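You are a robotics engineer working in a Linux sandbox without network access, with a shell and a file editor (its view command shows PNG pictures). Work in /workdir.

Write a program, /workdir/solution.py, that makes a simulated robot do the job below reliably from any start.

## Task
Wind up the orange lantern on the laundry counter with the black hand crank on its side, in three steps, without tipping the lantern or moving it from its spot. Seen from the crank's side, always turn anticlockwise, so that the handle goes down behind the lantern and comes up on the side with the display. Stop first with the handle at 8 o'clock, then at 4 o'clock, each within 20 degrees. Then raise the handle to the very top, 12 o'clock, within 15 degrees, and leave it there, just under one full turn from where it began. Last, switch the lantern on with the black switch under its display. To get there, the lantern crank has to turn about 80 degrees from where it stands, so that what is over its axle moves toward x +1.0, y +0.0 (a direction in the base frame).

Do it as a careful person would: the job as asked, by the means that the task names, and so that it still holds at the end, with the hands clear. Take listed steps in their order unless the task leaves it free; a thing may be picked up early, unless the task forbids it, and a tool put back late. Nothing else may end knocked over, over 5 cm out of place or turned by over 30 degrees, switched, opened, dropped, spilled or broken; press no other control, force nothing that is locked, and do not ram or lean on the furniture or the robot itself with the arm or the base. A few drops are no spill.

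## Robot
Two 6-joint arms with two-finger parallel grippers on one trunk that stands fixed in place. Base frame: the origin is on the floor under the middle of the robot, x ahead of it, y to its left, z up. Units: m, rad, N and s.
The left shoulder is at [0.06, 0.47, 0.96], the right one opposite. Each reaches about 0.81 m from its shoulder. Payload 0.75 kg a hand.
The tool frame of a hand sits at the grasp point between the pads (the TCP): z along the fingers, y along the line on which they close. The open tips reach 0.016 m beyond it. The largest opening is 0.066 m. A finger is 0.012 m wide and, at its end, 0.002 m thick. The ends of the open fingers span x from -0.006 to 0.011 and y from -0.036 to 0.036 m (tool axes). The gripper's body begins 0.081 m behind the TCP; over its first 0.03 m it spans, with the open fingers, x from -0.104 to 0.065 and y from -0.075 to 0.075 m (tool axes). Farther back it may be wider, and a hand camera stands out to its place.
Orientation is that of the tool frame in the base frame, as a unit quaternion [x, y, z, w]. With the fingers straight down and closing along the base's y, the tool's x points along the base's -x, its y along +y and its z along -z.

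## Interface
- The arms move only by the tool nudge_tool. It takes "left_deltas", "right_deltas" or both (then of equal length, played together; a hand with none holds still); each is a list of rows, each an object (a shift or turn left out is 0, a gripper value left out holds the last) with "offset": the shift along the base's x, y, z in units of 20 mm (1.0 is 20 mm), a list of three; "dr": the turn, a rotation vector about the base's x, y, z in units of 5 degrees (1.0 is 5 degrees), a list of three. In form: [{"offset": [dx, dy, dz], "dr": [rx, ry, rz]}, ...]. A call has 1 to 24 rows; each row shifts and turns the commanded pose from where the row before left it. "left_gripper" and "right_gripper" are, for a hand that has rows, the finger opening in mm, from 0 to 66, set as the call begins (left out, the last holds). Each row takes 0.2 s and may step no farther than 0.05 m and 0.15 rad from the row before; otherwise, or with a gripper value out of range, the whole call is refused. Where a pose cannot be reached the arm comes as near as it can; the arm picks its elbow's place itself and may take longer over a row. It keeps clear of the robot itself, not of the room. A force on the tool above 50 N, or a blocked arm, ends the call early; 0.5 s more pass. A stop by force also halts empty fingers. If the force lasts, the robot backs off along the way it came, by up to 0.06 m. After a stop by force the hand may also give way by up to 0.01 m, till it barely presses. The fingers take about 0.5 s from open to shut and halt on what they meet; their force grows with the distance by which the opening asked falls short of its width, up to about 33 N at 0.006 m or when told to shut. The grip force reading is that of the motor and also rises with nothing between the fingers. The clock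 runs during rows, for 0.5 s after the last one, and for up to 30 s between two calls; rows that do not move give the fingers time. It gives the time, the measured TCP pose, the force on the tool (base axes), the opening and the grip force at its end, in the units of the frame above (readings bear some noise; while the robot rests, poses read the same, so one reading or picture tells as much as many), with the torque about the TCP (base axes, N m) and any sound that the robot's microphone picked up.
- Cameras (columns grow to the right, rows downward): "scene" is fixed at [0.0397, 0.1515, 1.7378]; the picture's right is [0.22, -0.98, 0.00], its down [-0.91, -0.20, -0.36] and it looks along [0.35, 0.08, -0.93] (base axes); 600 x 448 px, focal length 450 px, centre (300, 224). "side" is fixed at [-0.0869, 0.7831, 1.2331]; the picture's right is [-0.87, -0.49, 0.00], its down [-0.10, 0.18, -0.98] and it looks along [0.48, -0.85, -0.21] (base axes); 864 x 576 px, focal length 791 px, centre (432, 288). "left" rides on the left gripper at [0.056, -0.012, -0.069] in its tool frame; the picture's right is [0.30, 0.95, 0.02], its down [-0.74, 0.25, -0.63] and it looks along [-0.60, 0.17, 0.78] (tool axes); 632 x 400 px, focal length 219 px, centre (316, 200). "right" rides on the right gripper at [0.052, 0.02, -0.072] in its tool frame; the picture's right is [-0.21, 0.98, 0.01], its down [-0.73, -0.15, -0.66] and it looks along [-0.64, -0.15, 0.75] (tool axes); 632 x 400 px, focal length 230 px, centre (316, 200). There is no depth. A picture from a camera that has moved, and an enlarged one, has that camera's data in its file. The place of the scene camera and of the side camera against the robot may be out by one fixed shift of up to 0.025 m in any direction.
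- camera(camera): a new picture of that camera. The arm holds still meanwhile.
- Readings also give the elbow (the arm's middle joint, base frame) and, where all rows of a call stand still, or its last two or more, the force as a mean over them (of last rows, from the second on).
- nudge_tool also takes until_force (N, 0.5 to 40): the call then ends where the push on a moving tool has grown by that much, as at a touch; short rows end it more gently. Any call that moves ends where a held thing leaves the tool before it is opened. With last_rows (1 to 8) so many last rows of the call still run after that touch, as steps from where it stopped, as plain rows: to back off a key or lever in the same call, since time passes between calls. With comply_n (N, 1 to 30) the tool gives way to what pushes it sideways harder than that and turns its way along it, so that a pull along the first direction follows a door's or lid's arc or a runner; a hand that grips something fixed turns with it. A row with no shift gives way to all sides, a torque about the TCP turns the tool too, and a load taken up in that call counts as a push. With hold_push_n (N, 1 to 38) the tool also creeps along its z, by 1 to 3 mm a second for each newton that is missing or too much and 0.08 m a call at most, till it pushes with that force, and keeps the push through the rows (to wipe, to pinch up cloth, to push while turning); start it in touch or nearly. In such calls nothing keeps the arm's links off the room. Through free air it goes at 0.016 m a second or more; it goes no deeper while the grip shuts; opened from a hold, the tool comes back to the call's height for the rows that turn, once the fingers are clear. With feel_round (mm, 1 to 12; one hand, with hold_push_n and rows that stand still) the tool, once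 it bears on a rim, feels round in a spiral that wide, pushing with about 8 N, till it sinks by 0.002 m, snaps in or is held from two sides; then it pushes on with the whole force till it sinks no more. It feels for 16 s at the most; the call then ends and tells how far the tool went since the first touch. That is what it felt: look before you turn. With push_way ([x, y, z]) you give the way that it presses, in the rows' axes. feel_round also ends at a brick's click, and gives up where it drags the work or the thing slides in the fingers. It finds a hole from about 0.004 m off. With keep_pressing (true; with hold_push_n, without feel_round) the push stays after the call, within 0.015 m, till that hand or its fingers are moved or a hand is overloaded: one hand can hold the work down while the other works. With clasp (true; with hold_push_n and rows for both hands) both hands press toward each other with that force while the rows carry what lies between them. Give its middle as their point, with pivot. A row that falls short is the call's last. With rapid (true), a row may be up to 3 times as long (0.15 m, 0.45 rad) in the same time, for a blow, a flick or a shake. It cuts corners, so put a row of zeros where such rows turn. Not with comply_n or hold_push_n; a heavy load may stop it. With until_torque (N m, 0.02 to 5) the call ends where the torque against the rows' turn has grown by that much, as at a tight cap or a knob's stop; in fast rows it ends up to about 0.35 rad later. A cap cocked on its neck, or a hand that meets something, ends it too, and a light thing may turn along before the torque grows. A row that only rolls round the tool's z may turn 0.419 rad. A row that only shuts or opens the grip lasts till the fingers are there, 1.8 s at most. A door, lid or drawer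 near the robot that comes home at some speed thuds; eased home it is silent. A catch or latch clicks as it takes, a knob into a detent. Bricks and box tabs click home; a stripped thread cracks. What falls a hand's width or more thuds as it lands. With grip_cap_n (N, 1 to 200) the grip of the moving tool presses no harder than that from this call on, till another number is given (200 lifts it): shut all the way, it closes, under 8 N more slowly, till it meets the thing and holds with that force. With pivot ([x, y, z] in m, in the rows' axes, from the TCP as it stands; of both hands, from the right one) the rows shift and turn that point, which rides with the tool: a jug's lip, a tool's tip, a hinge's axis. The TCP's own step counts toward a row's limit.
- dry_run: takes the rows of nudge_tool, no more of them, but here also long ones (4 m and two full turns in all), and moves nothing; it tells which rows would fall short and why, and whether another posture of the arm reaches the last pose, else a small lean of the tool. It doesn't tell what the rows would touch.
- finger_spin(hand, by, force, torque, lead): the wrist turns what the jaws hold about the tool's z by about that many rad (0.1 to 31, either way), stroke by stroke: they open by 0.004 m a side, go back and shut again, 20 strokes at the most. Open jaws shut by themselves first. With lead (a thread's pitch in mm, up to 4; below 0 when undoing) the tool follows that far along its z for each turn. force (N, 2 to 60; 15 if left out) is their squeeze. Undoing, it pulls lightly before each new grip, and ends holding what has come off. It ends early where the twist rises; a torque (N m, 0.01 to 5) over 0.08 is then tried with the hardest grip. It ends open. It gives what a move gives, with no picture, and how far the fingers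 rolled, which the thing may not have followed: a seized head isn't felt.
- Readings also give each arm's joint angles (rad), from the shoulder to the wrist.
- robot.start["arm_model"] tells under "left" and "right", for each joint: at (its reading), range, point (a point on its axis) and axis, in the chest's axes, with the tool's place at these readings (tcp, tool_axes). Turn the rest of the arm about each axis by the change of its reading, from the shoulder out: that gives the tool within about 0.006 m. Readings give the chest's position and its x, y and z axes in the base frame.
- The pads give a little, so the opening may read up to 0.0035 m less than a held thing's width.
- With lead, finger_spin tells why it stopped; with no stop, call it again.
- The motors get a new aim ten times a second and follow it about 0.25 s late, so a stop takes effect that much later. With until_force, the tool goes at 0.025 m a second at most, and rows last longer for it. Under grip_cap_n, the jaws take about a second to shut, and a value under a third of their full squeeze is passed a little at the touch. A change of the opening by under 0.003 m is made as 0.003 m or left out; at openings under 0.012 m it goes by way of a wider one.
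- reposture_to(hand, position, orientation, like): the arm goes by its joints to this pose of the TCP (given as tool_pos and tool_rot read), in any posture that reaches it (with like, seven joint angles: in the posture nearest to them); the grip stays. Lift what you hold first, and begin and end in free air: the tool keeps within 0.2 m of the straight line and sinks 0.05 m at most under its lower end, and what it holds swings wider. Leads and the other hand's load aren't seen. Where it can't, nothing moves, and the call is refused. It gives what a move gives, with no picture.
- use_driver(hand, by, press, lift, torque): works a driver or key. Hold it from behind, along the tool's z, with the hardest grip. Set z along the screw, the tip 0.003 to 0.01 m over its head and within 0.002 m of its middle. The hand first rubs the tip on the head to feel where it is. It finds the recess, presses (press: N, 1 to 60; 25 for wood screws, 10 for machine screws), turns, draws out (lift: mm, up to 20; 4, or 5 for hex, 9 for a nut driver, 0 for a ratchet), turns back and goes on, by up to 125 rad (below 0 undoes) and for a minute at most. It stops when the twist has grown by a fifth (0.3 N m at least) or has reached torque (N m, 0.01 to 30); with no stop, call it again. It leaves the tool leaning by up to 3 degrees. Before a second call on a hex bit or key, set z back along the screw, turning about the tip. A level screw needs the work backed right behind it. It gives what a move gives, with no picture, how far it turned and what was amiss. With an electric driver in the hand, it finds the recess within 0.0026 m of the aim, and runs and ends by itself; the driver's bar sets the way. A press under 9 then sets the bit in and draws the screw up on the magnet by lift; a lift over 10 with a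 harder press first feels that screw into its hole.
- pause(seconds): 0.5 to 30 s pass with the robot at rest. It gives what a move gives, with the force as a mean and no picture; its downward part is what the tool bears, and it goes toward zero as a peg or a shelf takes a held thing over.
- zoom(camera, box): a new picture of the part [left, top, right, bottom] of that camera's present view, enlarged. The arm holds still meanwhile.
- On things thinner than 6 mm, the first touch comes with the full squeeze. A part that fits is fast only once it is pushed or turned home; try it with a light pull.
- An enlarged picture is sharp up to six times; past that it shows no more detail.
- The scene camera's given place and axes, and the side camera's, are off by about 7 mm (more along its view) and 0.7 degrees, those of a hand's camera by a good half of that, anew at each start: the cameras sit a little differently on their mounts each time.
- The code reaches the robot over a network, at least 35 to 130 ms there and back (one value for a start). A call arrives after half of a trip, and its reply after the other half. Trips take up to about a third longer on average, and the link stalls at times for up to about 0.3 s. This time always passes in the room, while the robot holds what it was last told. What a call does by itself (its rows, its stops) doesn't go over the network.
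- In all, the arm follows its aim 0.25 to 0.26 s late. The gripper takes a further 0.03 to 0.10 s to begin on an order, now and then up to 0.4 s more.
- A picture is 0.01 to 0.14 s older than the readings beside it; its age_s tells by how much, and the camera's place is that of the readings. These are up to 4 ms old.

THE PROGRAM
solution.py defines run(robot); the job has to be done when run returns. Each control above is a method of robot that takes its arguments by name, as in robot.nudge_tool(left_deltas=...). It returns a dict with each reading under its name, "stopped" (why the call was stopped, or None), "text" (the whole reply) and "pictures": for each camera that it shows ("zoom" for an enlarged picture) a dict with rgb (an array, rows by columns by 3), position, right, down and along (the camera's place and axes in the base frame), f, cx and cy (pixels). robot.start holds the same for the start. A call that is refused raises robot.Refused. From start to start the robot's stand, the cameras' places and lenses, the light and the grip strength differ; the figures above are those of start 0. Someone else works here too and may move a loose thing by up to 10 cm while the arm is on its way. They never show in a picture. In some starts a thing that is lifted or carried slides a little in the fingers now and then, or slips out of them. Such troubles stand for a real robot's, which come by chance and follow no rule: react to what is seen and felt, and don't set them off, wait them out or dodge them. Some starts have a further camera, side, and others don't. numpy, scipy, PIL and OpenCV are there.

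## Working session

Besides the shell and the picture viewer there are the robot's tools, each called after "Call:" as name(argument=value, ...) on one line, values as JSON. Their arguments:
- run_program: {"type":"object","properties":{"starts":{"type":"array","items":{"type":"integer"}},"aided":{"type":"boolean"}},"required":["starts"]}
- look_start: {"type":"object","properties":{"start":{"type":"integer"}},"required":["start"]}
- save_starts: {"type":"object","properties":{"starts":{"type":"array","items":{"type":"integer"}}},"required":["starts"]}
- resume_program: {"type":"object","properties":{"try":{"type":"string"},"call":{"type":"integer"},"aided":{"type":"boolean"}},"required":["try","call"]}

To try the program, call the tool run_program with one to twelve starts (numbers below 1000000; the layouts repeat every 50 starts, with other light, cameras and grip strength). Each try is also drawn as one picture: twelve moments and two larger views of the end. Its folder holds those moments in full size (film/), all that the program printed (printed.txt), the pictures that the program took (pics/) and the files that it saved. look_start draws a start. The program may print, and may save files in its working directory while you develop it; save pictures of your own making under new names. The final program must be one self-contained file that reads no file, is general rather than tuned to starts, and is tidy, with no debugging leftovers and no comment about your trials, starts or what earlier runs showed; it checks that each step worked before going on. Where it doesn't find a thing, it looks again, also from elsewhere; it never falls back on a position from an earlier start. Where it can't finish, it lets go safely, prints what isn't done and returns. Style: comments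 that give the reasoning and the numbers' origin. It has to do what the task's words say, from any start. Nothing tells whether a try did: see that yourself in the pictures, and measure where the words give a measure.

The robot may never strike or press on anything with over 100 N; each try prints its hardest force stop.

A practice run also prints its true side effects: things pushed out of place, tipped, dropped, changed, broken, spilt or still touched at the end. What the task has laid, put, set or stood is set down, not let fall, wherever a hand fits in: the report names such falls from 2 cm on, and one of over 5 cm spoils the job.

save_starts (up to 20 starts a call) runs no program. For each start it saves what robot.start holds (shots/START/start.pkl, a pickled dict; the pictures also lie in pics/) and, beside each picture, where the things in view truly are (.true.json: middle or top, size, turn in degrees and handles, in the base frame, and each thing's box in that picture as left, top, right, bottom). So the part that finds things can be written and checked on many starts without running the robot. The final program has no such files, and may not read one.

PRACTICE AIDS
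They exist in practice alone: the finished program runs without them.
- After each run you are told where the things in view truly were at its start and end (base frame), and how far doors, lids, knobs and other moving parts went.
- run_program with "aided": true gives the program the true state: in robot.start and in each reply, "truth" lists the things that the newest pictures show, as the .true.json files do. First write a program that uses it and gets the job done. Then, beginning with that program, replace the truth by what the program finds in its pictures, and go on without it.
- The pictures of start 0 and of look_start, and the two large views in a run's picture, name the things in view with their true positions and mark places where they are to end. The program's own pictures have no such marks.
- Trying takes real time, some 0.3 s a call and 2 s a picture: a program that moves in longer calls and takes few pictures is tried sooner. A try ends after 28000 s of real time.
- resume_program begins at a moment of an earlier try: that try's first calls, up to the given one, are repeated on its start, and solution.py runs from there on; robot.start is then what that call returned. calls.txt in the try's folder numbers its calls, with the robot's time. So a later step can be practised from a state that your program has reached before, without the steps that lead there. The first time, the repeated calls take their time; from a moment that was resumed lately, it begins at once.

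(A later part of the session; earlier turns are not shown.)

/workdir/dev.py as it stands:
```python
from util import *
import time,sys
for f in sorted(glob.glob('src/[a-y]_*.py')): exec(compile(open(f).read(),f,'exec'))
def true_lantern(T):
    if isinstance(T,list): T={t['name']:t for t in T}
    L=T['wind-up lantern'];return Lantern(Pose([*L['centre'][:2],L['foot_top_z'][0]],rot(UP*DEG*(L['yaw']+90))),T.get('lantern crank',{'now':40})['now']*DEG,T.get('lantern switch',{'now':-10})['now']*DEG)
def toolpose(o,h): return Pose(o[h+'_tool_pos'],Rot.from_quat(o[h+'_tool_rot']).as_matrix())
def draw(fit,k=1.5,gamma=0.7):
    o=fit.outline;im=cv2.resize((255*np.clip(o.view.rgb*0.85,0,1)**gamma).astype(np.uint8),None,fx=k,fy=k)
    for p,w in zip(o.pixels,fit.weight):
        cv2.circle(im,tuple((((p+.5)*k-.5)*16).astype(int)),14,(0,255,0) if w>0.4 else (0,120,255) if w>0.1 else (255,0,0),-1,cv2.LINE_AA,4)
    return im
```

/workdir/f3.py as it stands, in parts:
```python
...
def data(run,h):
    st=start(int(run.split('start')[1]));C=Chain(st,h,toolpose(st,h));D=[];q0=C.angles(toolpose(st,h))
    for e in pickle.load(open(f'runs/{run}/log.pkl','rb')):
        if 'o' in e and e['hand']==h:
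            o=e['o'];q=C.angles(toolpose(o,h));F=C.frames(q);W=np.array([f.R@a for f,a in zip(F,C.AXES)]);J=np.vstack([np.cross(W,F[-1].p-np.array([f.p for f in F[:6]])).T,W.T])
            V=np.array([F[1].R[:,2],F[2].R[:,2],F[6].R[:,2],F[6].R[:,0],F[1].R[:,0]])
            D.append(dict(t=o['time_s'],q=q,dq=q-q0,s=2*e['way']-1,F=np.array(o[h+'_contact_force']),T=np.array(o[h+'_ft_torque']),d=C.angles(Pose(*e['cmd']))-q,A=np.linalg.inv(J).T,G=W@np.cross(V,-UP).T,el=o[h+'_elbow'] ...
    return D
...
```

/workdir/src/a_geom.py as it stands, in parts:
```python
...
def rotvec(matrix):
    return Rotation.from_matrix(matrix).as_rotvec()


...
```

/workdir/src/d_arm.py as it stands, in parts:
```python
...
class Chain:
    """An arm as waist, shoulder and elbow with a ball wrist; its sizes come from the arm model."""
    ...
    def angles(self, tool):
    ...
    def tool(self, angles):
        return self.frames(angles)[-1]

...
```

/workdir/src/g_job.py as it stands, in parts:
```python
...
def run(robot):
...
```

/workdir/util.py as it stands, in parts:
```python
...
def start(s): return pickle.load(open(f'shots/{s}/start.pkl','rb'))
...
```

```bash
cd /workdir && cat > f4.py <<'E'
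from f3 import *
def data2(run,h):
    D=data(run,h);L=[e for e in pickle.load(open(f'runs/{run}/log.pkl','rb')) if 'o' in e and e['hand']==h]
    for d,e in zip(D,L):
        d['qq']=np.array(e['o'][h+'_joint angles'])[[0,1,3,4,5,6]]*[1,1,1,-1,1,-1];d['text']=e['o']['text'];d['w']=e['o'][h+'_opening']
    off=np.median([d['q']-d['qq'] for d in D],0)
    for d in D: d['d']=d['d']+d['q']-d['qq']-off;d['e']=d['q']-d['qq']-off
    return D
if __name__=='__main__':
 for run in('017_start3','017_start1','017_start19'):
  for grav in (0,1):
    h='left';D=data2(run,h);print(run,np.std([d['e'] for d in D],0)*1000,sum('now the meas' in d['text'] for d in D),start(int(run.split('start')[1]))[h+'_tool_rot'],start(int(run.split('start')[1]))[h+'_tool_pos'])
    cols=[[],[0,1,2],[1,2],[2,3],[2,3],[3]] if grav else [[]]*6;n=np.cumsum([6]+[2+len(c) for c in cols]);M=[];y=[];jj=[]
    for d in D:
        Ji=d['A'].T;R=d['fr'][-1].R
        for j in range(6):
            if d['dq'][j]*d['s'][j]>.03:
                r=np.zeros(n[-1]);r[:3]=-Ji[j,:3];r[3:6]=-Ji[j,3:]@R;r[n[j]:n[j+1]]=np.r_[1,d['s'][j],d['G'][j,cols[j]]];M.append(r);y.append(d['d'][j]*1000);jj.append(j)
    M=np.array(M);y=np.array(y);jj=np.array(jj);x=np.linalg.solve(M.T@M+np.eye(n[-1])*.01,M.T@y);r=M@x-y;print('  off',x[:6])
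    for j in range(6): print('   ',j+1,x[n[j]:n[j+1]],'res %.1f'%r[jj==j].std())
E
python f4.py
```

```text
017_start3 [220.9   1.0   1.6   1.7   1.4   1.8] 0 [0.0, 1.0, 0.003, -0.005] [0.3913, 0.2652, 1.0653]
  off [  6.1  11.6   2.2  22.7 -12.9 -11.9]
    1 [-14.8 118.5] res 181.4
    2 [ 1.3 20.6] res 5.9
    3 [-24.6  14.1] res 10.5
    4 [-5.7 -5.9] res 15.8
    5 [30.4  6.3] res 7.0
    6 [11.9  3.8] res 19.4
017_start3 [220.9   1.0   1.6   1.7   1.4   1.8] 0 [0.0, 1.0, 0.003, -0.005] [0.3913, 0.2652, 1.0653]
  off [ 19.8  32.8 -13.6  19.2   8.7 -42.1]
    1 [ 39.9 116.2] res 174.3
    2 [ 188.0   18.5   18.4 -162.7  -40.4] res 8.6
    3 [-268.4   13.4  230.8  104.8] res 13.1
    4 [-148.4    2.1  228.1  -13.2] res 22.1
    5 [ 48.5   7.3 -73.4  12.2] res 9.6
    6 [ 42.1  -0.5 -71.6] res 28.5
017_start1 [191.6   1.0   1.7   1.5   1.6   1.7] 0 [-0.002, 1.0, 0.003, -0.003] [0.3622, 0.2696, 1.0617]
  off [  4.3  15.7  10.8  10.5 -10.4  -6.9]
    1 [-11.0 125.7] res 148.1
    2 [-31.4  19.1] res 4.9
    3 [-9.8 10.0] res 7.5
    4 [-0.7 -3.2] res 11.6
    5 [32.7  4.7] res 5.9
    6 [6.9 2.2] res 15.7
017_start1 [191.6   1.0   1.7   1.5   1.6   1.7] 0 [-0.002, 1.0, 0.003, -0.003] [0.3622, 0.2696, 1.0617]
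  off [ 10.7  23.2   7.6   8.0  -2.8 -12.5]
    1 [  7.7 124.4] res 145.9
    2 [  0.3  16.5  -6.0  -8.5 -34.1] res 4.7
    3 [-52.2   6.6  16.6  61.1] res 7.5
    4 [-62.6  -0.5  75.0 -29.4] res 14.0
    5 [ 45.1   3.6 -36.3  -2.1] res 5.9
    6 [ 12.5  -0.9 -35.8] res 20.9
017_start19 [206.5   1.0   1.4   1.2   1.3   1.3] 0 [0.0, 1.0, 0.004, -0.004] [0.3111, 0.1695, 1.0757]
  off [  8.6  14.7   3.6  30.2 -11.2 -13.6]
    1 [ -6.3 102.5] res 183.3
    2 [-4.2 21.4] res 6.4
    3 [-22.8  13.6] res 10.5
    4 [-9.3 -5.7] res 17.2
    5 [39.8  6.2] res 9.8
    6 [13.6  2.0] res 19.5
017_start19 [206.5   1.0   1.4   1.2   1.3   1.3] 0 [0.0, 1.0, 0.004, -0.004] [0.3111, 0.1695, 1.0757]
  off [ 26.8  32.9  -4.2  13.8  -6.9 -39.0]
    1 [46.8 99.2] res 175.9
    2 [ 210.8   18.5   21.2 -196.5  -41.8] res 8.8
    3 [-338.4   13.4  281.8  114.1] res 14.7
    4 [-109.2    3.1  170.5   29.0] res 23.2
    5 [ 63.6   5.0 -76.4  38.8] res 7.6
    6 [ 39.0  -2.4 -88.2] res 28.8
```

```bash
cd /workdir && sed -i 's/\*\[1,1,1,-1,1,-1\]/*[-1,1,1,-1,1,-1]/' f4.py && python f4.py; python - <<'E'
import pickle
L=[e for e in pickle.load(open('/workdir/runs/017_start1/log.pkl','rb')) if 'o' in e]
print(L[5]['o']['text'])
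E
```

```text
017_start3 [0.7 1.0 1.6 1.7 1.4 1.8] 0 [0.0, 1.0, 0.003, -0.005] [0.3913, 0.2652, 1.0653]
  off [ -0.2   2.1   7.5   8.3 -14.6   1.3]
    1 [2.1 2.3] res 2.2
    2 [-19.8  16.4] res 4.3
    3 [-11.4   8.4] res 4.4
    4 [-1.3  2.6] res 3.4
    5 [3.0 5.4] res 3.5
    6 [-1.3  2.5] res 3.6
017_start3 [0.7 1.0 1.6 1.7 1.4 1.8] 0 [0.0, 1.0, 0.003, -0.005] [0.3913, 0.2652, 1.0653]
  off [  0.0   1.5   8.9   5.8 -15.4   3.1]
    1 [1.0 2.3] res 2.1
    2 [-14.8  18.1 -17.8   2.4  -4.1] res 3.5
    3 [ 14.0   7.8 -30.3   2.4] res 4.1
    4 [  6.0   2.2 -11.2   0.1] res 3.2
    5 [ 2.3  5.1  1.1 -5.0] res 3.4
    6 [-3.1  2.1 -3.3] res 3.3
017_start1 [0.7 1.0 1.7 1.5 1.6 1.7] 0 [-0.002, 1.0, 0.003, -0.003] [0.3622, 0.2696, 1.0617]
  off [ -0.6   0.5   5.6  11.0 -11.5   1.6]
    1 [0.3 3.0] res 1.8
    2 [-19.9  16.5] res 4.0
    3 [-8.0  8.1] res 5.2
    4 [-3.1  2.7] res 4.1
    5 [1.5 5.2] res 3.9
    6 [-1.6  2.9] res 4.7
017_start1 [0.7 1.0 1.7 1.5 1.6 1.7] 0 [-0.002, 1.0, 0.003, -0.003] [0.3622, 0.2696, 1.0617]
  off [ -1.3  -0.1   5.4  12.0 -10.0   2.5]
    1 [-2.0  3.3] res 1.8
    2 [-15.0  18.3 -20.5   6.4  -4.6] res 3.4
    3 [ 2.7  7.8 -9.2 -1.4] res 5.2
    4 [ -1.3   1.6 -10.2  -9.3] res 3.5
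    5 [ 0.4  4.9 -0.7 -6.5] res 3.8
    6 [-2.5  3.4  7.3] res 4.2
017_start19 [0.7 1.0 1.4 1.2 1.3 1.3] 0 [0.0, 1.0, 0.004, -0.004] [0.3111, 0.1695, 1.0757]
  off [  1.0   1.3   7.3  14.6 -12.4   0.3]
    1 [2.4 1.7] res 1.8
    2 [-18.6  17.3] res 3.7
    3 [-11.3   8.2] res 4.1
    4 [-3.7  2.9] res 3.7
    5 [1.8 5.5] res 3.4
    6 [-0.3  2.6] res 3.7
017_start19 [0.7 1.0 1.4 1.2 1.3 1.3] 0 [0.0, 1.0, 0.004, -0.004] [0.3111, 0.1695, 1.0757]
  off [  0.9   1.5   6.0  15.8 -11.2  -0.9]
    1 [2.5 1.7] res 1.8
    2 [ 26.6  18.8 -19.4 -33.8  -8.1] res 2.7
    3 [-46.7   8.1  37.6   4.5] res 3.7
    4 [ 2.3  3.0 -4.6  5.2] res 3.5
    5 [ 1.6  4.8 -9.9 -0.6] res 2.8
    6 [0.9 2.7 0.3] res 3.8
time_s: 23.6
left_tool_pos: [0.5149, 0.145, 1.0488]
left_tool_rot: [0.742, 0.612, -0.164, 0.219]
left_contact_force: [-18.8, 10.7, -6.3]
left_mean force: [-18.59, 10.04, -6.28]
left_ft_torque: [0.01, 0.23, -0.1]
left_opening: 0.0659
left_finger_force: 0.2
left_joint angles: [0.454, 0.527, 0.0, 0.946, 0.487, 1.401, -1.328]
left_elbow: [0.242, 0.381, 1.1892]
right_tool_pos: [0.3754, -0.0572, 1.1119]
right_tool_rot: [-0.411, 0.869, 0.127, 0.245]
right_contact_force: [12.9, 17.5, 9.8]
right_mean force: [12.66, 17.64, 9.73]
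right_ft_torque: [-0.41, 0.22, -0.05]
right_opening: 0.0659
right_finger_force: 0.1
right_joint angles: [0.918, 0.194, 0.0, 1.25, 0.0, 1.14, 0.033]
right_elbow: [0.13, -0.3779, 1.2431]
left joints allow a turn about the tool's z of: [1.571, -4.363]
chest position: [0.0, 0.0, 0.96]
chest axes: [[1.0, 0.0, 0.0], [0.0, 1.0, 0.0], [0.0, 0.0, 1.0]]
```

```bash
cd /workdir && cat > f5.py <<'E'
from f4 import *
def fixed(run,h,sag=np.array([0,-13,-7,0,3,0])*1e-3):
    st=start(int(run.split('start')[1]));T=toolpose(st,h);C=Chain(st,h,T);A=C.tool(C.angles(T)+sag);dp=A.p-T.p;dr=rotvec(T.R.T@A.R);D=data2(run,h);out=[]
    for d in D:
        if 'now the meas' in d['text']: break
        d['d']=d['d']+d['A'].T@np.r_[dp,d['fr'][-1].R@dr];out.append(d)
    return out
if __name__=='__main__':
  for runs in (['017_start3'],['017_start1'],['017_start19'],['014_start3','016_start3','015_start3']):
   for h in('left','right'):
    D=sum([fixed(r,h) for r in runs],[]);print(runs,h)
    S=[d for d in D if d['w']>.03 and (d['dq'][:3]*d['s'][:3]>.015).all()]
    if len(S)<5: continue
    M=np.vstack([-(d['A'][:3]*d['s'])[:,:3] for d in S]);y=np.hstack([d['F'] for d in S]);f=np.r_[np.linalg.lstsq(M,y)[0],0,0,0];print('   fric',len(S),f*10,(M@f[:3]-y).std())
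    for j in range(6):
        S=[d for d in D if d['dq'][j]*d['s'][j]>.01 and (d['w']>.03 or (d['dq'][:3]*d['s'][:3]>.006).all())]
        M=np.array([np.r_[1,d['s'][j],0 if d['w']>.03 else -np.linalg.solve(d['A'],np.r_[d['F']+d['A'][:3]@(f*d['s']),d['T']])[j]] for d in S]);y=np.array([d['d'][j] for d in S])*1000;x=np.linalg.lstsq(M,y)[0];print('  ',j+1,len(S),x,'res %.1f'%(M@x-y).std(),'K %.0f'%(1000/(x[2]+1e-9)) if x[2] else '')
E
python f5.py
```

```text
['017_start3'] left
   fric 33 [ 4.4 25.1 17.1  0.0  0.0  0.0] 2.473046210240111
   1 40 [-2.0  2.7  0.0] res 2.1 
   2 43 [-18.1  16.3   0.0] res 4.3 
   3 44 [-12.2   8.3   0.0] res 4.3 
   4 44 [-1.1  3.5  0.0] res 4.1 
   5 44 [0.3 5.3 0.0] res 3.7 
   6 46 [-5.3  2.3  0.0] res 3.6 
['017_start3'] right
   fric 17 [ 2.4 23.2 16.7  0.0  0.0  0.0] 3.0979820986452733
   1 20 [20.9 53.0  0.0] res 44.0 
   2 24 [-22.6  20.0   0.0] res 3.5 
   3 24 [-3.9  7.8  0.0] res 7.0 
   4 21 [-50.0  80.7   0.0] res 55.5 
   5 22 [-3.4  3.6  0.0] res 6.3 
   6 22 [18.8 78.7  0.0] res 62.7 
['017_start1'] left
   fric 29 [ 4.9 25.2 11.4  0.0  0.0  0.0] 2.783534623261562
   1 39 [0.7 2.9 0.0] res 1.7 
   2 39 [-20.6  15.1   0.0] res 4.9 
   3 41 [-8.6  7.9  0.0] res 5.3 
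   4 46 [-5.0  2.4  0.0] res 4.3 
   5 43 [1.9 4.8 0.0] res 3.8 
   6 45 [-3.1  3.3  0.0] res 4.8 
['017_start1'] right
   fric 17 [ 4.2 20.5 19.0  0.0  0.0  0.0] 2.4328616016792344
   1 18 [-9.7 48.4  0.0] res 42.7 
   2 23 [-25.5  17.4   0.0] res 4.7 
   3 24 [3.4 6.4 0.0] res 7.7 
   4 21 [-2.7 84.1  0.0] res 67.7 
   5 24 [-7.7  4.7  0.0] res 5.8 
   6 22 [ 2.1 91.4  0.0] res 82.6 
['017_start19'] left
   fric 34 [ 3.4 26.4 12.0  0.0  0.0  0.0] 3.5540266000024965
   1 41 [-1.2  1.9  0.0] res 2.0 
   2 43 [-23.2  17.1   0.0] res 4.4 
   3 43 [-4.1  6.8  0.0] res 4.4 
   4 46 [-1.7  4.1  0.0] res 4.3 
   5 44 [-3.0  5.5  0.0] res 3.6 
   6 46 [-1.8  2.2  0.0] res 5.2 
['017_start19'] right
   fric 17 [ 3.6 23.8 18.3  0.0  0.0  0.0] 1.8769171570102734
   1 21 [-3.7 36.7  0.0] res 59.7 
   2 21 [-19.8  19.2   0.0] res 2.7 
   3 23 [-4.6  9.5  0.0] res 5.8 
   4 20 [-3.7 75.0  0.0] res 79.4 
   5 22 [-3.5  6.6  0.0] res 5.2 
   6 21 [-3.0 80.1  0.0] res 92.0 
['014_start3', '016_start3', '015_start3'] left
   fric 28 [ 5.5 25.1 19.0  0.0  0.0  0.0] 1.6814732464487403
   1 91 [-0.8  2.6  4.2] res 4.2 K 237
   2 97 [-26.2  19.1   4.0] res 14.1 K 251
   3 99 [-1.6 10.6  3.4] res 17.5 K 294
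   4 93 [-4.8  3.7 11.6] res 10.7 K 86
   5 96 [-1.7  2.8  6.9] res 10.0 K 144
   6 92 [-4.8  6.6 36.1] res 11.7 K 28
['014_start3', '016_start3', '015_start3'] right
```

```bash
cd /workdir && cat > f6.py <<'E'
from f5 import *
f=np.array([.5,2.5,1.9,0,0,0]);mean=np.array([-1,-19,-10,-2,0,-4]);band=np.array([2.5,16.5,8,3,5.3,2.5])
for r in sys.argv[1:]:
  for d in fixed(r,'left'):
    if d['w']<.03 and abs(d['dq']).max()>.06:
        F=-(d['F']+d['A'][:3]@(f*d['s']));tau=np.linalg.solve(d['A'],np.r_[F,-d['T']])
        print('%5.1f'%d['t'],'q3 %.2f'%d['q'][2],'F',' '.join('%3.0f'%x for x in F),'T',' '.join('%5.2f'%x for x in -d['T']),'| tau',' '.join('%5.2f'%x for x in tau),'| strain',' '.join('%4.0f'%x for x in d['d']*1000-mean-band*d['s']))
E
python f6.py 014_start3
```

```text
 46.0 q3 1.54 F   3  -4  -9 T  0.01  0.43 -0.18 | tau -0.64  5.27  2.76  0.61 -0.12 -0.24 | strain    1   32    6   11   -2  -20
 47.3 q3 1.43 F   2  -5 -10 T -0.02  0.41 -0.10 | tau -1.61  5.58  3.15  0.65  0.13 -0.27 | strain   -3   29    4   13   -0  -18
 48.5 q3 1.31 F   1  -4  -9 T  0.07  0.40 -0.18 | tau -1.47  5.23  2.93  0.81  0.08 -0.21 | strain   -7   21   14    9  -11  -12
 50.0 q3 1.20 F  -1  -4  -9 T  0.04  0.48 -0.27 | tau -2.29  5.29  3.36  0.89  0.51 -0.22 | strain   -7   25    6    8   -1  -12
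 51.1 q3 1.09 F  -2  -6 -11 T -0.07  0.37 -0.24 | tau -3.24  5.93  3.51  0.92  0.28 -0.14 | strain   -9   23   11   17   -6   -9
 52.5 q3 0.99 F  -2  -4 -12 T  0.02  0.38 -0.31 | tau -2.81  6.48  3.80  1.43  0.17 -0.14 | strain  -11   26    9   20   -5  -11
 53.7 q3 0.88 F  -3  -3 -12 T -0.03  0.42 -0.39 | tau -2.93  6.76  3.99  1.69  0.30 -0.14 | strain  -12   25   13   21  -12   -7
 54.9 q3 0.79 F  -5  -4 -13 T -0.04  0.46 -0.36 | tau -3.74  7.34  4.29  1.92  0.28 -0.20 | strain  -12   26   13   24  -12   -6
 56.1 q3 0.73 F  -7  -3 -14 T -0.12  0.30 -0.34 | tau -4.03  7.84  4.58  2.43  0.43 -0.08 | strain  -14   35   -1   32   -5  -14
 80.2 q3 1.42 F   2  -0 -16 T  0.15  0.38 -0.13 | tau  0.34  8.81  5.39  1.93 -0.58 -0.21 | strain   -2   42   11   29   -7  -25
 81.4 q3 1.33 F   0  -3 -17 T  0.10  0.30 -0.34 | tau -1.65  9.30  5.49  2.10 -0.17 -0.04 | strain   -6   46   12   34   -6  -14
 82.6 q3 1.23 F  -2  -3 -19 T  0.22  0.27 -0.47 | tau -2.21 10.43  6.29  2.80 -0.07  0.04 | strain  -11   52   13   40   -4  -12
 83.8 q3 1.13 F  -1  -5 -22 T  0.25  0.29 -0.34 | tau -2.70 11.54  6.33  3.03 -0.70 -0.10 | strain  -13   60    8   43   -3  -16
 85.0 q3 1.03 F  -4  -5 -25 T -0.00  0.39 -0.23 | tau -3.55 13.28  7.40  3.48 -0.72 -0.19 | strain  -17   66    9   47   -1  -16
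 86.2 q3 0.94 F  -5  -3 -25 T -0.20  0.39 -0.29 | tau -3.33 12.87  6.98  3.60 -0.73 -0.09 | strain  -18   63   13   47   -7  -13
107.1 q3 1.57 F  -1  -1 -24 T  0.06  0.30 -0.16 | tau -0.75 12.87  8.52  2.70 -0.96 -0.14 | strain   -6   66   18   46   -8  -28
108.3 q3 1.49 F  -4   1 -22 T  0.14  0.29 -0.50 | tau -1.69 11.72  8.51  3.23  0.18  0.07 | strain  -15   58   24   42   -8   -7
109.5 q3 1.39 F -10   1 -15 T  0.15  0.31 -0.66 | tau -3.21  8.48  7.52  2.97  1.66  0.13 | strain  -19   39   16   43    5  -11
110.7 q3 1.29 F -10   1  -9 T  0.13  0.35 -0.67 | tau -3.48  5.33  5.54  2.17  2.13  0.09 | strain  -19   23   13   26    9   -6
112.0 q3 1.19 F  -6  -1  -2 T  0.02  0.50 -0.68 | tau -2.74  1.65  2.22  0.61  1.72 -0.02 | strain  -16    4    7   14    8   -7
113.2 q3 1.11 F  -3  -0   4 T  0.02  0.87 -0.73 | tau -1.72 -0.79  0.61 -0.36  1.90 -0.31 | strain  -13   -7    3   -5   13  -19
132.3 q3 1.58 F  -7   1  -2 T -0.02  0.69 -0.56 | tau -2.58  1.92  3.24  0.72  2.01 -0.20 | strain  -14   12    9   11    6  -21
133.6 q3 1.52 F  -5   0   3 T -0.00  0.79 -0.78 | tau -2.37 -0.69  1.16  0.04  2.24 -0.14 | strain  -15   -1   -1    2   14  -17
134.9 q3 1.44 F  -6   0   3 T  0.18  0.88 -0.97 | tau -2.78 -0.44  1.53  0.26  2.55 -0.15 | strain  -18   -9   -6   -5   23  -19
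136.1 q3 1.36 F  -1  -2   7 T  0.04  0.87 -1.05 | tau -2.25 -2.25 -0.74 -0.79  2.02 -0.12 | strain  -19  -16   -5  -11   20  -15
137.3 q3 1.29 F  -3  -1   6 T -0.44  0.85 -0.78 | tau -2.17 -1.95  0.00 -0.96  2.33 -0.11 | strain  -18  -19   -9  -15   24  -11
157.6 q3 1.74 F  -8   4   3 T -0.14  0.58 -0.72 | tau -2.08 -0.55  2.24  0.55  2.25 -0.02 | strain  -12    2    2   12   14  -13
158.8 q3 1.68 F  -6   3   4 T  0.05  0.75 -0.84 | tau -1.58 -0.83  1.54  0.47  2.18 -0.07 | strain  -11  -11   -1    2   17  -14
160.0 q3 1.63 F  -3   3   6 T -0.37  0.72 -0.75 | tau -0.93 -2.06 -0.01 -0.35  2.05 -0.09 | strain  -10  -16   -6  -15   16  -16
161.2 q3 1.59 F   1  -0  15 T -0.03  0.68 -0.77 | tau -0.33 -6.33 -3.86 -1.89  1.97 -0.12 | strain   -6  -16  -17  -15   21  -20
162.4 q3 1.54 F   2  -0  16 T -0.38  0.73 -0.39 | tau  0.27 -6.76 -4.10 -2.71  2.00 -0.29 | strain   -4  -24  -12  -28   19  -15
163.7 q3 1.51 F   4  -0  17 T -0.40  0.62 -0.31 | tau  0.94 -6.91 -4.51 -3.05  1.76 -0.24 | strain   -1  -26  -15  -32   21  -20
179.9 q3 1.70 F   0   1  13 T -0.34  0.46 -0.57 | tau -0.06 -5.39 -3.25 -1.57  1.75 -0.01 | strain   -5  -16  -14  -15   15  -15
181.1 q3 1.66 F   1  -0  15 T -0.45  0.52 -0.20 | tau  0.20 -5.99 -3.90 -2.45  1.68 -0.22 | strain   -1  -18  -14  -22   18  -11
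203.6 q3 1.91 F   3  -0  16 T -0.29  0.22 -0.51 | tau  0.48 -7.08 -6.32 -1.46  0.62  0.10 | strain   -2  -23  -21    3    9  -24
204.8 q3 1.84 F   2   0  18 T -0.17  0.17 -0.35 | tau  0.52 -7.67 -6.30 -1.86  0.63  0.08 | strain    1  -24  -16  -21    3  -10
206.1 q3 1.78 F   5   0  16 T -0.10  0.26 -0.32 | tau  1.43 -6.90 -6.28 -2.16  0.24 -0.02 | strain    7  -20  -22  -20   13  -14
207.3 q3 1.72 F   7  -2  14 T -0.24  0.48 -0.16 | tau  1.49 -5.71 -5.79 -2.68  0.11 -0.28 | strain    3  -17  -20  -21    5  -24
208.5 q3 1.66 F   8  -3  11 T -0.37  0.61 -0.07 | tau  1.86 -4.24 -5.03 -2.81 -0.22 -0.40 | strain    6  -12  -20  -28    6  -24
209.7 q3 1.61 F   9  -5  10 T -0.46  0.61 -0.06 | tau  1.14 -3.49 -4.65 -3.05 -0.29 -0.37 | strain    8   -7  -19  -30    6  -27
210.9 q3 1.56 F   8  -3   9 T -0.41  0.69 -0.06 | tau  1.63 -3.17 -3.83 -2.82 -0.07 -0.44 | strain    9   -7  -13  -34    2  -28
212.1 q3 1.52 F   8  -5   8 T -0.46  0.68 -0.02 | tau  1.10 -2.46 -3.33 -2.80 -0.22 -0.42 | strain    7   -8   -7  -36    1  -23
213.4 q3 1.49 F   7  -3   8 T -0.45  0.52 -0.10 | tau  0.99 -2.98 -3.14 -2.66  0.18 -0.27 | strain    6   -8  -11  -28    7  -17
214.7 q3 1.46 F   7  -4   6 T -0.58  0.62 -0.10 | tau  0.91 -2.02 -2.47 -2.48  0.05 -0.32 | strain    4   -8   -8  -29    2  -23
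215.9 q3 1.44 F   7  -4   5 T -0.42  0.52 -0.08 | tau  0.79 -1.68 -2.11 -2.14 -0.12 -0.31 | strain    4   -4   -5  -30    2  -15
```

```bash
cd /workdir && cat > f7.py <<'E'
from f5 import *
mean=np.array([-1,-19,-10,-2,0,-4]);band=np.array([2.5,16.5,8,3,5.3,2.5])
for r in sys.argv[1:]:
  for d in fixed(r,'left'):
    if d['w']>.03:
        x=-np.linalg.solve(d['A'][:3,:3],d['F']);f=np.array([.5,2.5,1.9,0,0,0])
        print('%5.1f'%d['t'],'dq',' '.join('%5.0f'%x for x in d['dq']*1000),'| x',' '.join('%5.1f'%x for x in x),'| s',' '.join('%5.1f'%x for x in (d['d']*1000-mean)/band),'T',' '.join('%5.2f'%x for x in d['T']),'|',' '.join('%5.2f'%x for x in -d['A'][3:,:3]@x))
E
python f7.py 014_start3
```

```text
  5.9 dq    48  -268   255  -335  -464  1200 | x   0.0  -2.9   2.0 | s   0.4  -0.6   1.4   0.4  -1.4  -0.3 T  0.30  0.31 -0.09 |  2.07  2.76 -0.97
 25.8 dq     1    -3     4    -3    -5     1 | x   0.5  -2.8   2.1 | s   0.4  -0.5   0.9   1.0  -0.8   0.1 T  0.28  0.27 -0.09 |  2.34  2.67 -0.85
 35.7 dq   109   312   239  -963  -487  1846 | x   0.2   1.8   1.9 | s   1.8   0.9   1.4  -4.0  -0.9   4.8 T -0.04  0.17 -0.41 |  1.06  0.58 -0.21
 37.7 dq    -1    30   -30   -70   -19    58 | x  -0.8   2.3  -1.5 | s  -0.7   1.0  -0.9   1.3  -0.7  -2.0 T -0.06  0.13 -0.46 | -0.47 -0.96  1.23
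 38.9 dq    -9     3    12     8     2    -8 | x  -0.4   1.5   1.7 | s  -1.1   1.0   0.8   3.1   0.4  -3.7 T -0.04  0.02  0.01 |  0.81  0.65 -0.48
 39.9 dq    -0     1    -9    22     4   -22 | x   0.1   1.5  -2.4 | s  -0.5   0.9  -0.7  -2.2   0.8   0.7 T  0.11 -0.16  0.44 | -0.76 -1.43  1.75
 41.3 dq   -34    52   -38   -48   -27    31 | x  -0.7   2.7  -1.8 | s   0.2   1.1  -0.9   0.2  -0.0   0.2 T -0.06  0.14 -0.48 | -0.52 -1.18  1.57
 43.0 dq     0    10   -11    10     1    -8 | x   0.6   1.7  -2.6 | s   1.5   1.1  -1.0   1.9   0.8   1.1 T  0.04 -0.14  0.30 | -0.70 -1.57  2.07
 59.1 dq     1    -1     3    -0    -9     8 | x  -1.1  -0.4   1.3 | s  -1.6  -0.5   1.1  -1.5  -0.7   0.7 T  0.12  0.15 -0.43 |  0.10  0.75 -2.46
 60.3 dq    16     1    -2   -31    -2    21 | x  -0.5   2.0   1.2 | s   1.0   0.9  -0.0  -2.1  -0.2   0.4 T  0.03  0.10 -0.43 |  0.61 -0.25 -0.33
 71.0 dq   -64  -582   794    59  -843  1406 | x  -0.9  -3.2   2.2 | s  -2.7  -1.5   1.3   0.8  -1.6  -0.8 T -0.09  0.17 -0.41 |  0.05  2.04 -2.85
 72.9 dq   -24    20   -42   -18   -49     5 | x  -0.5   2.4  -2.2 | s  -1.8   0.8  -0.4  -1.7  -2.2   1.2 T  0.01  0.19 -0.43 | -0.59 -1.68  2.21
 74.1 dq    -1    -7    19    -5    -8     3 | x  -0.2  -3.8   1.6 | s  -0.8  -1.8   2.8  -3.4  -1.9   4.1 T -0.21  0.09 -0.19 | -0.04  1.77 -2.53
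 76.1 dq   -31    48   -31   -27   -28    14 | x  -0.7   2.4  -2.2 | s  -1.6   0.6   0.3  -1.9  -1.5   0.0 T -0.12  0.18 -0.34 | -0.59 -1.62  2.11
 89.0 dq    -1     0    -1     0   -12    -3 | x  -0.8  -1.0   1.2 | s  -1.4  -0.7   0.4  -0.8  -0.2  -2.1 T -0.16  0.21 -0.31 |  0.02  1.08 -2.09
 90.2 dq    20     1     5   -22    -6    12 | x  -0.4  -0.1   0.8 | s   1.7   0.2   0.5  -2.5   0.1   0.2 T  0.04  0.20 -0.34 |  0.12  0.49 -1.12
 97.9 dq   -71  -497   734  -282  -765  1448 | x  -0.7  -3.3   1.7 | s  -1.5  -1.3   1.2  -2.2  -1.1   2.2 T -0.15  0.13 -0.40 | -0.41  1.43 -2.37
 99.8 dq   -19    18   -35   -55   -39    36 | x  -1.3   2.3  -1.9 | s  -1.8   1.0  -1.2  -2.1  -1.9   1.2 T -0.18  0.11 -0.45 | -0.38 -1.08  1.56
101.0 dq    -1    13    10   -11    -7    15 | x   0.6   1.8   1.8 | s  -1.4   0.9   1.3   1.1  -0.8  -2.7 T  0.22 -0.11  0.27 |  1.10  0.53 -0.29
102.6 dq   -28    52   -51   -14   -18    -9 | x  -0.7   2.3  -2.2 | s  -2.4   0.9  -0.8  -0.3  -1.4  -0.8 T -0.18  0.15 -0.39 | -0.28 -1.23  1.81
116.0 dq    -2     1    -2    -3    -4     5 | x  -0.7  -0.5  -0.4 | s  -1.0  -0.4   0.2  -2.2  -0.7   0.9 T  0.00  0.27 -0.35 | -0.33  0.05  0.22
117.4 dq    22    -1     0   -35    -2    19 | x   0.8  -4.1  -2.8 | s   1.2  -1.8  -0.3  -0.1   0.3   0.5 T  0.24 -0.31  0.31 | -1.33  0.26  0.70
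123.2 dq   -63  -422   560   -81  -595   810 | x  -0.4  -3.7   2.0 | s  -3.0  -1.4   1.6   0.2  -3.0  -0.8 T -0.10  0.21 -0.40 | -0.10  2.03 -2.66
125.3 dq   -20    11     5   -41   -64    16 | x  -0.3   1.8   1.6 | s  -2.1   1.1   0.5   1.2  -1.4  -3.8 T -0.14  0.21 -0.38 |  0.83  0.38 -0.34
126.9 dq   -33    55   -44   -28   -33     4 | x  -0.5   2.4  -2.2 | s  -2.3   1.1  -1.6   0.6  -0.7  -1.4 T -0.12  0.21 -0.38 | -0.48 -1.65  2.07
128.7 dq    -3    -8    -1    13   -14   -25 | x  -0.7  -3.6   1.1 | s  -2.3  -1.5   1.3   0.4  -2.2  -2.1 T -0.23  0.20 -0.22 | -0.42  1.50 -2.01
140.1 dq    -0    -2     3    -2   -11     1 | x  -0.3  -1.0  -0.0 | s  -1.2  -0.5   0.5   0.0  -1.3   0.8 T -0.19  0.28 -0.27 | -0.26  0.42 -0.49
141.5 dq    22   -10     1   -10    -7     8 | x  -0.1  -4.1  -1.2 | s   1.2  -1.7  -0.3  -0.5   0.1  -1.2 T  0.10 -0.05 -0.04 | -1.17  0.99 -0.88
147.3 dq   -82  -376   469  -114  -584   867 | x  -0.6  -3.1   1.9 | s  -2.7  -1.3   1.9  -2.6  -2.4   4.4 T -0.24  0.29 -0.25 | -0.08  1.80 -2.27
149.0 dq   -44   -13    46  -115  -141    44 | x  -0.4  -3.0   2.3 | s  -2.4  -1.3   1.0   1.0  -1.8  -3.2 T -0.14  0.16 -0.37 |  0.17  1.74 -2.10
150.6 dq   -37    61   -58   -30   -29    -6 | x  -0.9   1.9  -2.2 | s  -1.2   1.1  -0.8  -2.4  -0.6   3.6 T -0.10  0.18 -0.37 | -0.72 -1.27  1.32
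152.2 dq     0     0    24   -42    -3    41 | x  -0.4   1.4   1.9 | s  -0.4   0.9   0.5   0.9  -0.9  -2.6 T -0.10  0.23 -0.37 |  0.84  0.74 -0.61
153.4 dq    -0    -0    -2     4    -2   -10 | x  -0.3   1.3  -1.3 | s   0.2   0.8  -1.2   2.6  -1.3  -3.0 T -0.13  0.15 -0.38 | -0.32 -0.82  0.91
154.4 dq     1     1    -3    -1     1    -0 | x   0.4   1.4  -2.5 | s   0.2   0.7  -1.1   2.0  -0.8  -1.9 T -0.05 -0.01  0.06 | -0.55 -1.51  1.69
167.0 dq     0     0     1     2    -1     2 | x   0.6   0.0  -0.5 | s   0.4  -0.5   0.0  -8.3  -0.4  -7.6 T  0.27 -0.38  0.26 |  0.00 -0.21  0.40
168.2 dq    27    -9     0    -7     0     4 | x   0.3  -3.4   0.3 | s   0.7  -1.4   0.4   0.2  -0.4   1.1 T -0.09  0.10  0.00 | -0.75  1.24 -1.88
172.9 dq   -32  -250   239    37  -336   366 | x  -0.9  -3.6   1.5 | s  -3.0  -1.4   1.1   1.8  -1.6  -4.8 T -0.23  0.25 -0.26 | -0.43  1.89 -2.52
174.9 dq   -29     7    -6   -12   -41   -20 | x  -0.6   2.0  -2.1 | s  -2.2   1.0  -1.2   1.2  -1.3  -3.6 T -0.18  0.23 -0.32 | -0.61 -1.47  2.02
176.3 dq   -41    47   -17   -34   -40    14 | x  -1.0   2.0  -2.0 | s  -1.5   1.2  -1.7   0.5  -0.3  -3.1 T -0.09  0.24 -0.40 | -0.64 -1.35  1.85
185.1 dq     0     2    -1    -3     2   -11 | x  -0.1  -0.7  -0.4 | s   0.2  -0.3  -0.2  -0.5  -0.8  -4.7 T -0.04  0.10 -0.30 | -0.29  0.12 -0.04
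186.5 dq    28   -22     0    13     9    -8 | x   0.8  -3.3  -1.0 | s  -0.3  -1.1  -0.8   1.3   0.8  -2.1 T  0.16 -0.20  0.42 | -0.90  0.67 -0.70
196.5 dq  -175  -341   365  -159  -654   756 | x  -0.7  -2.5   2.2 | s  -1.9  -0.8   0.7   3.5  -1.5  -5.1 T -0.08  0.22 -0.40 |  0.41  1.59 -1.77
198.3 dq   -18    24   -22   -22   -36     6 | x  -0.6   2.0  -2.4 | s  -2.2   1.3  -1.5   1.3  -1.5  -2.1 T -0.18  0.20 -0.35 | -1.00 -1.28  1.11
199.7 dq   -33    75   -30  -100   -32    88 | x  -0.6   2.1  -2.0 | s  -1.5   1.1  -1.7   7.8  -1.0  -9.1 T -0.17  0.16 -0.34 | -0.77 -1.06  0.94
220.7 dq     0    -1     1     0     0     0 | x   0.1  -0.1  -0.1 | s  -3.5  -0.0   0.8   1.4  -4.7  -5.8 T  0.18 -0.05  0.24 | -0.05  0.03  0.07
221.9 dq    18     1     3    10   -17   -10 | x  -0.3   1.5   2.0 | s   1.5   0.7   0.1   0.1   0.1  -1.5 T -0.27  0.00 -0.38 |  0.61 -0.36 -1.22
```

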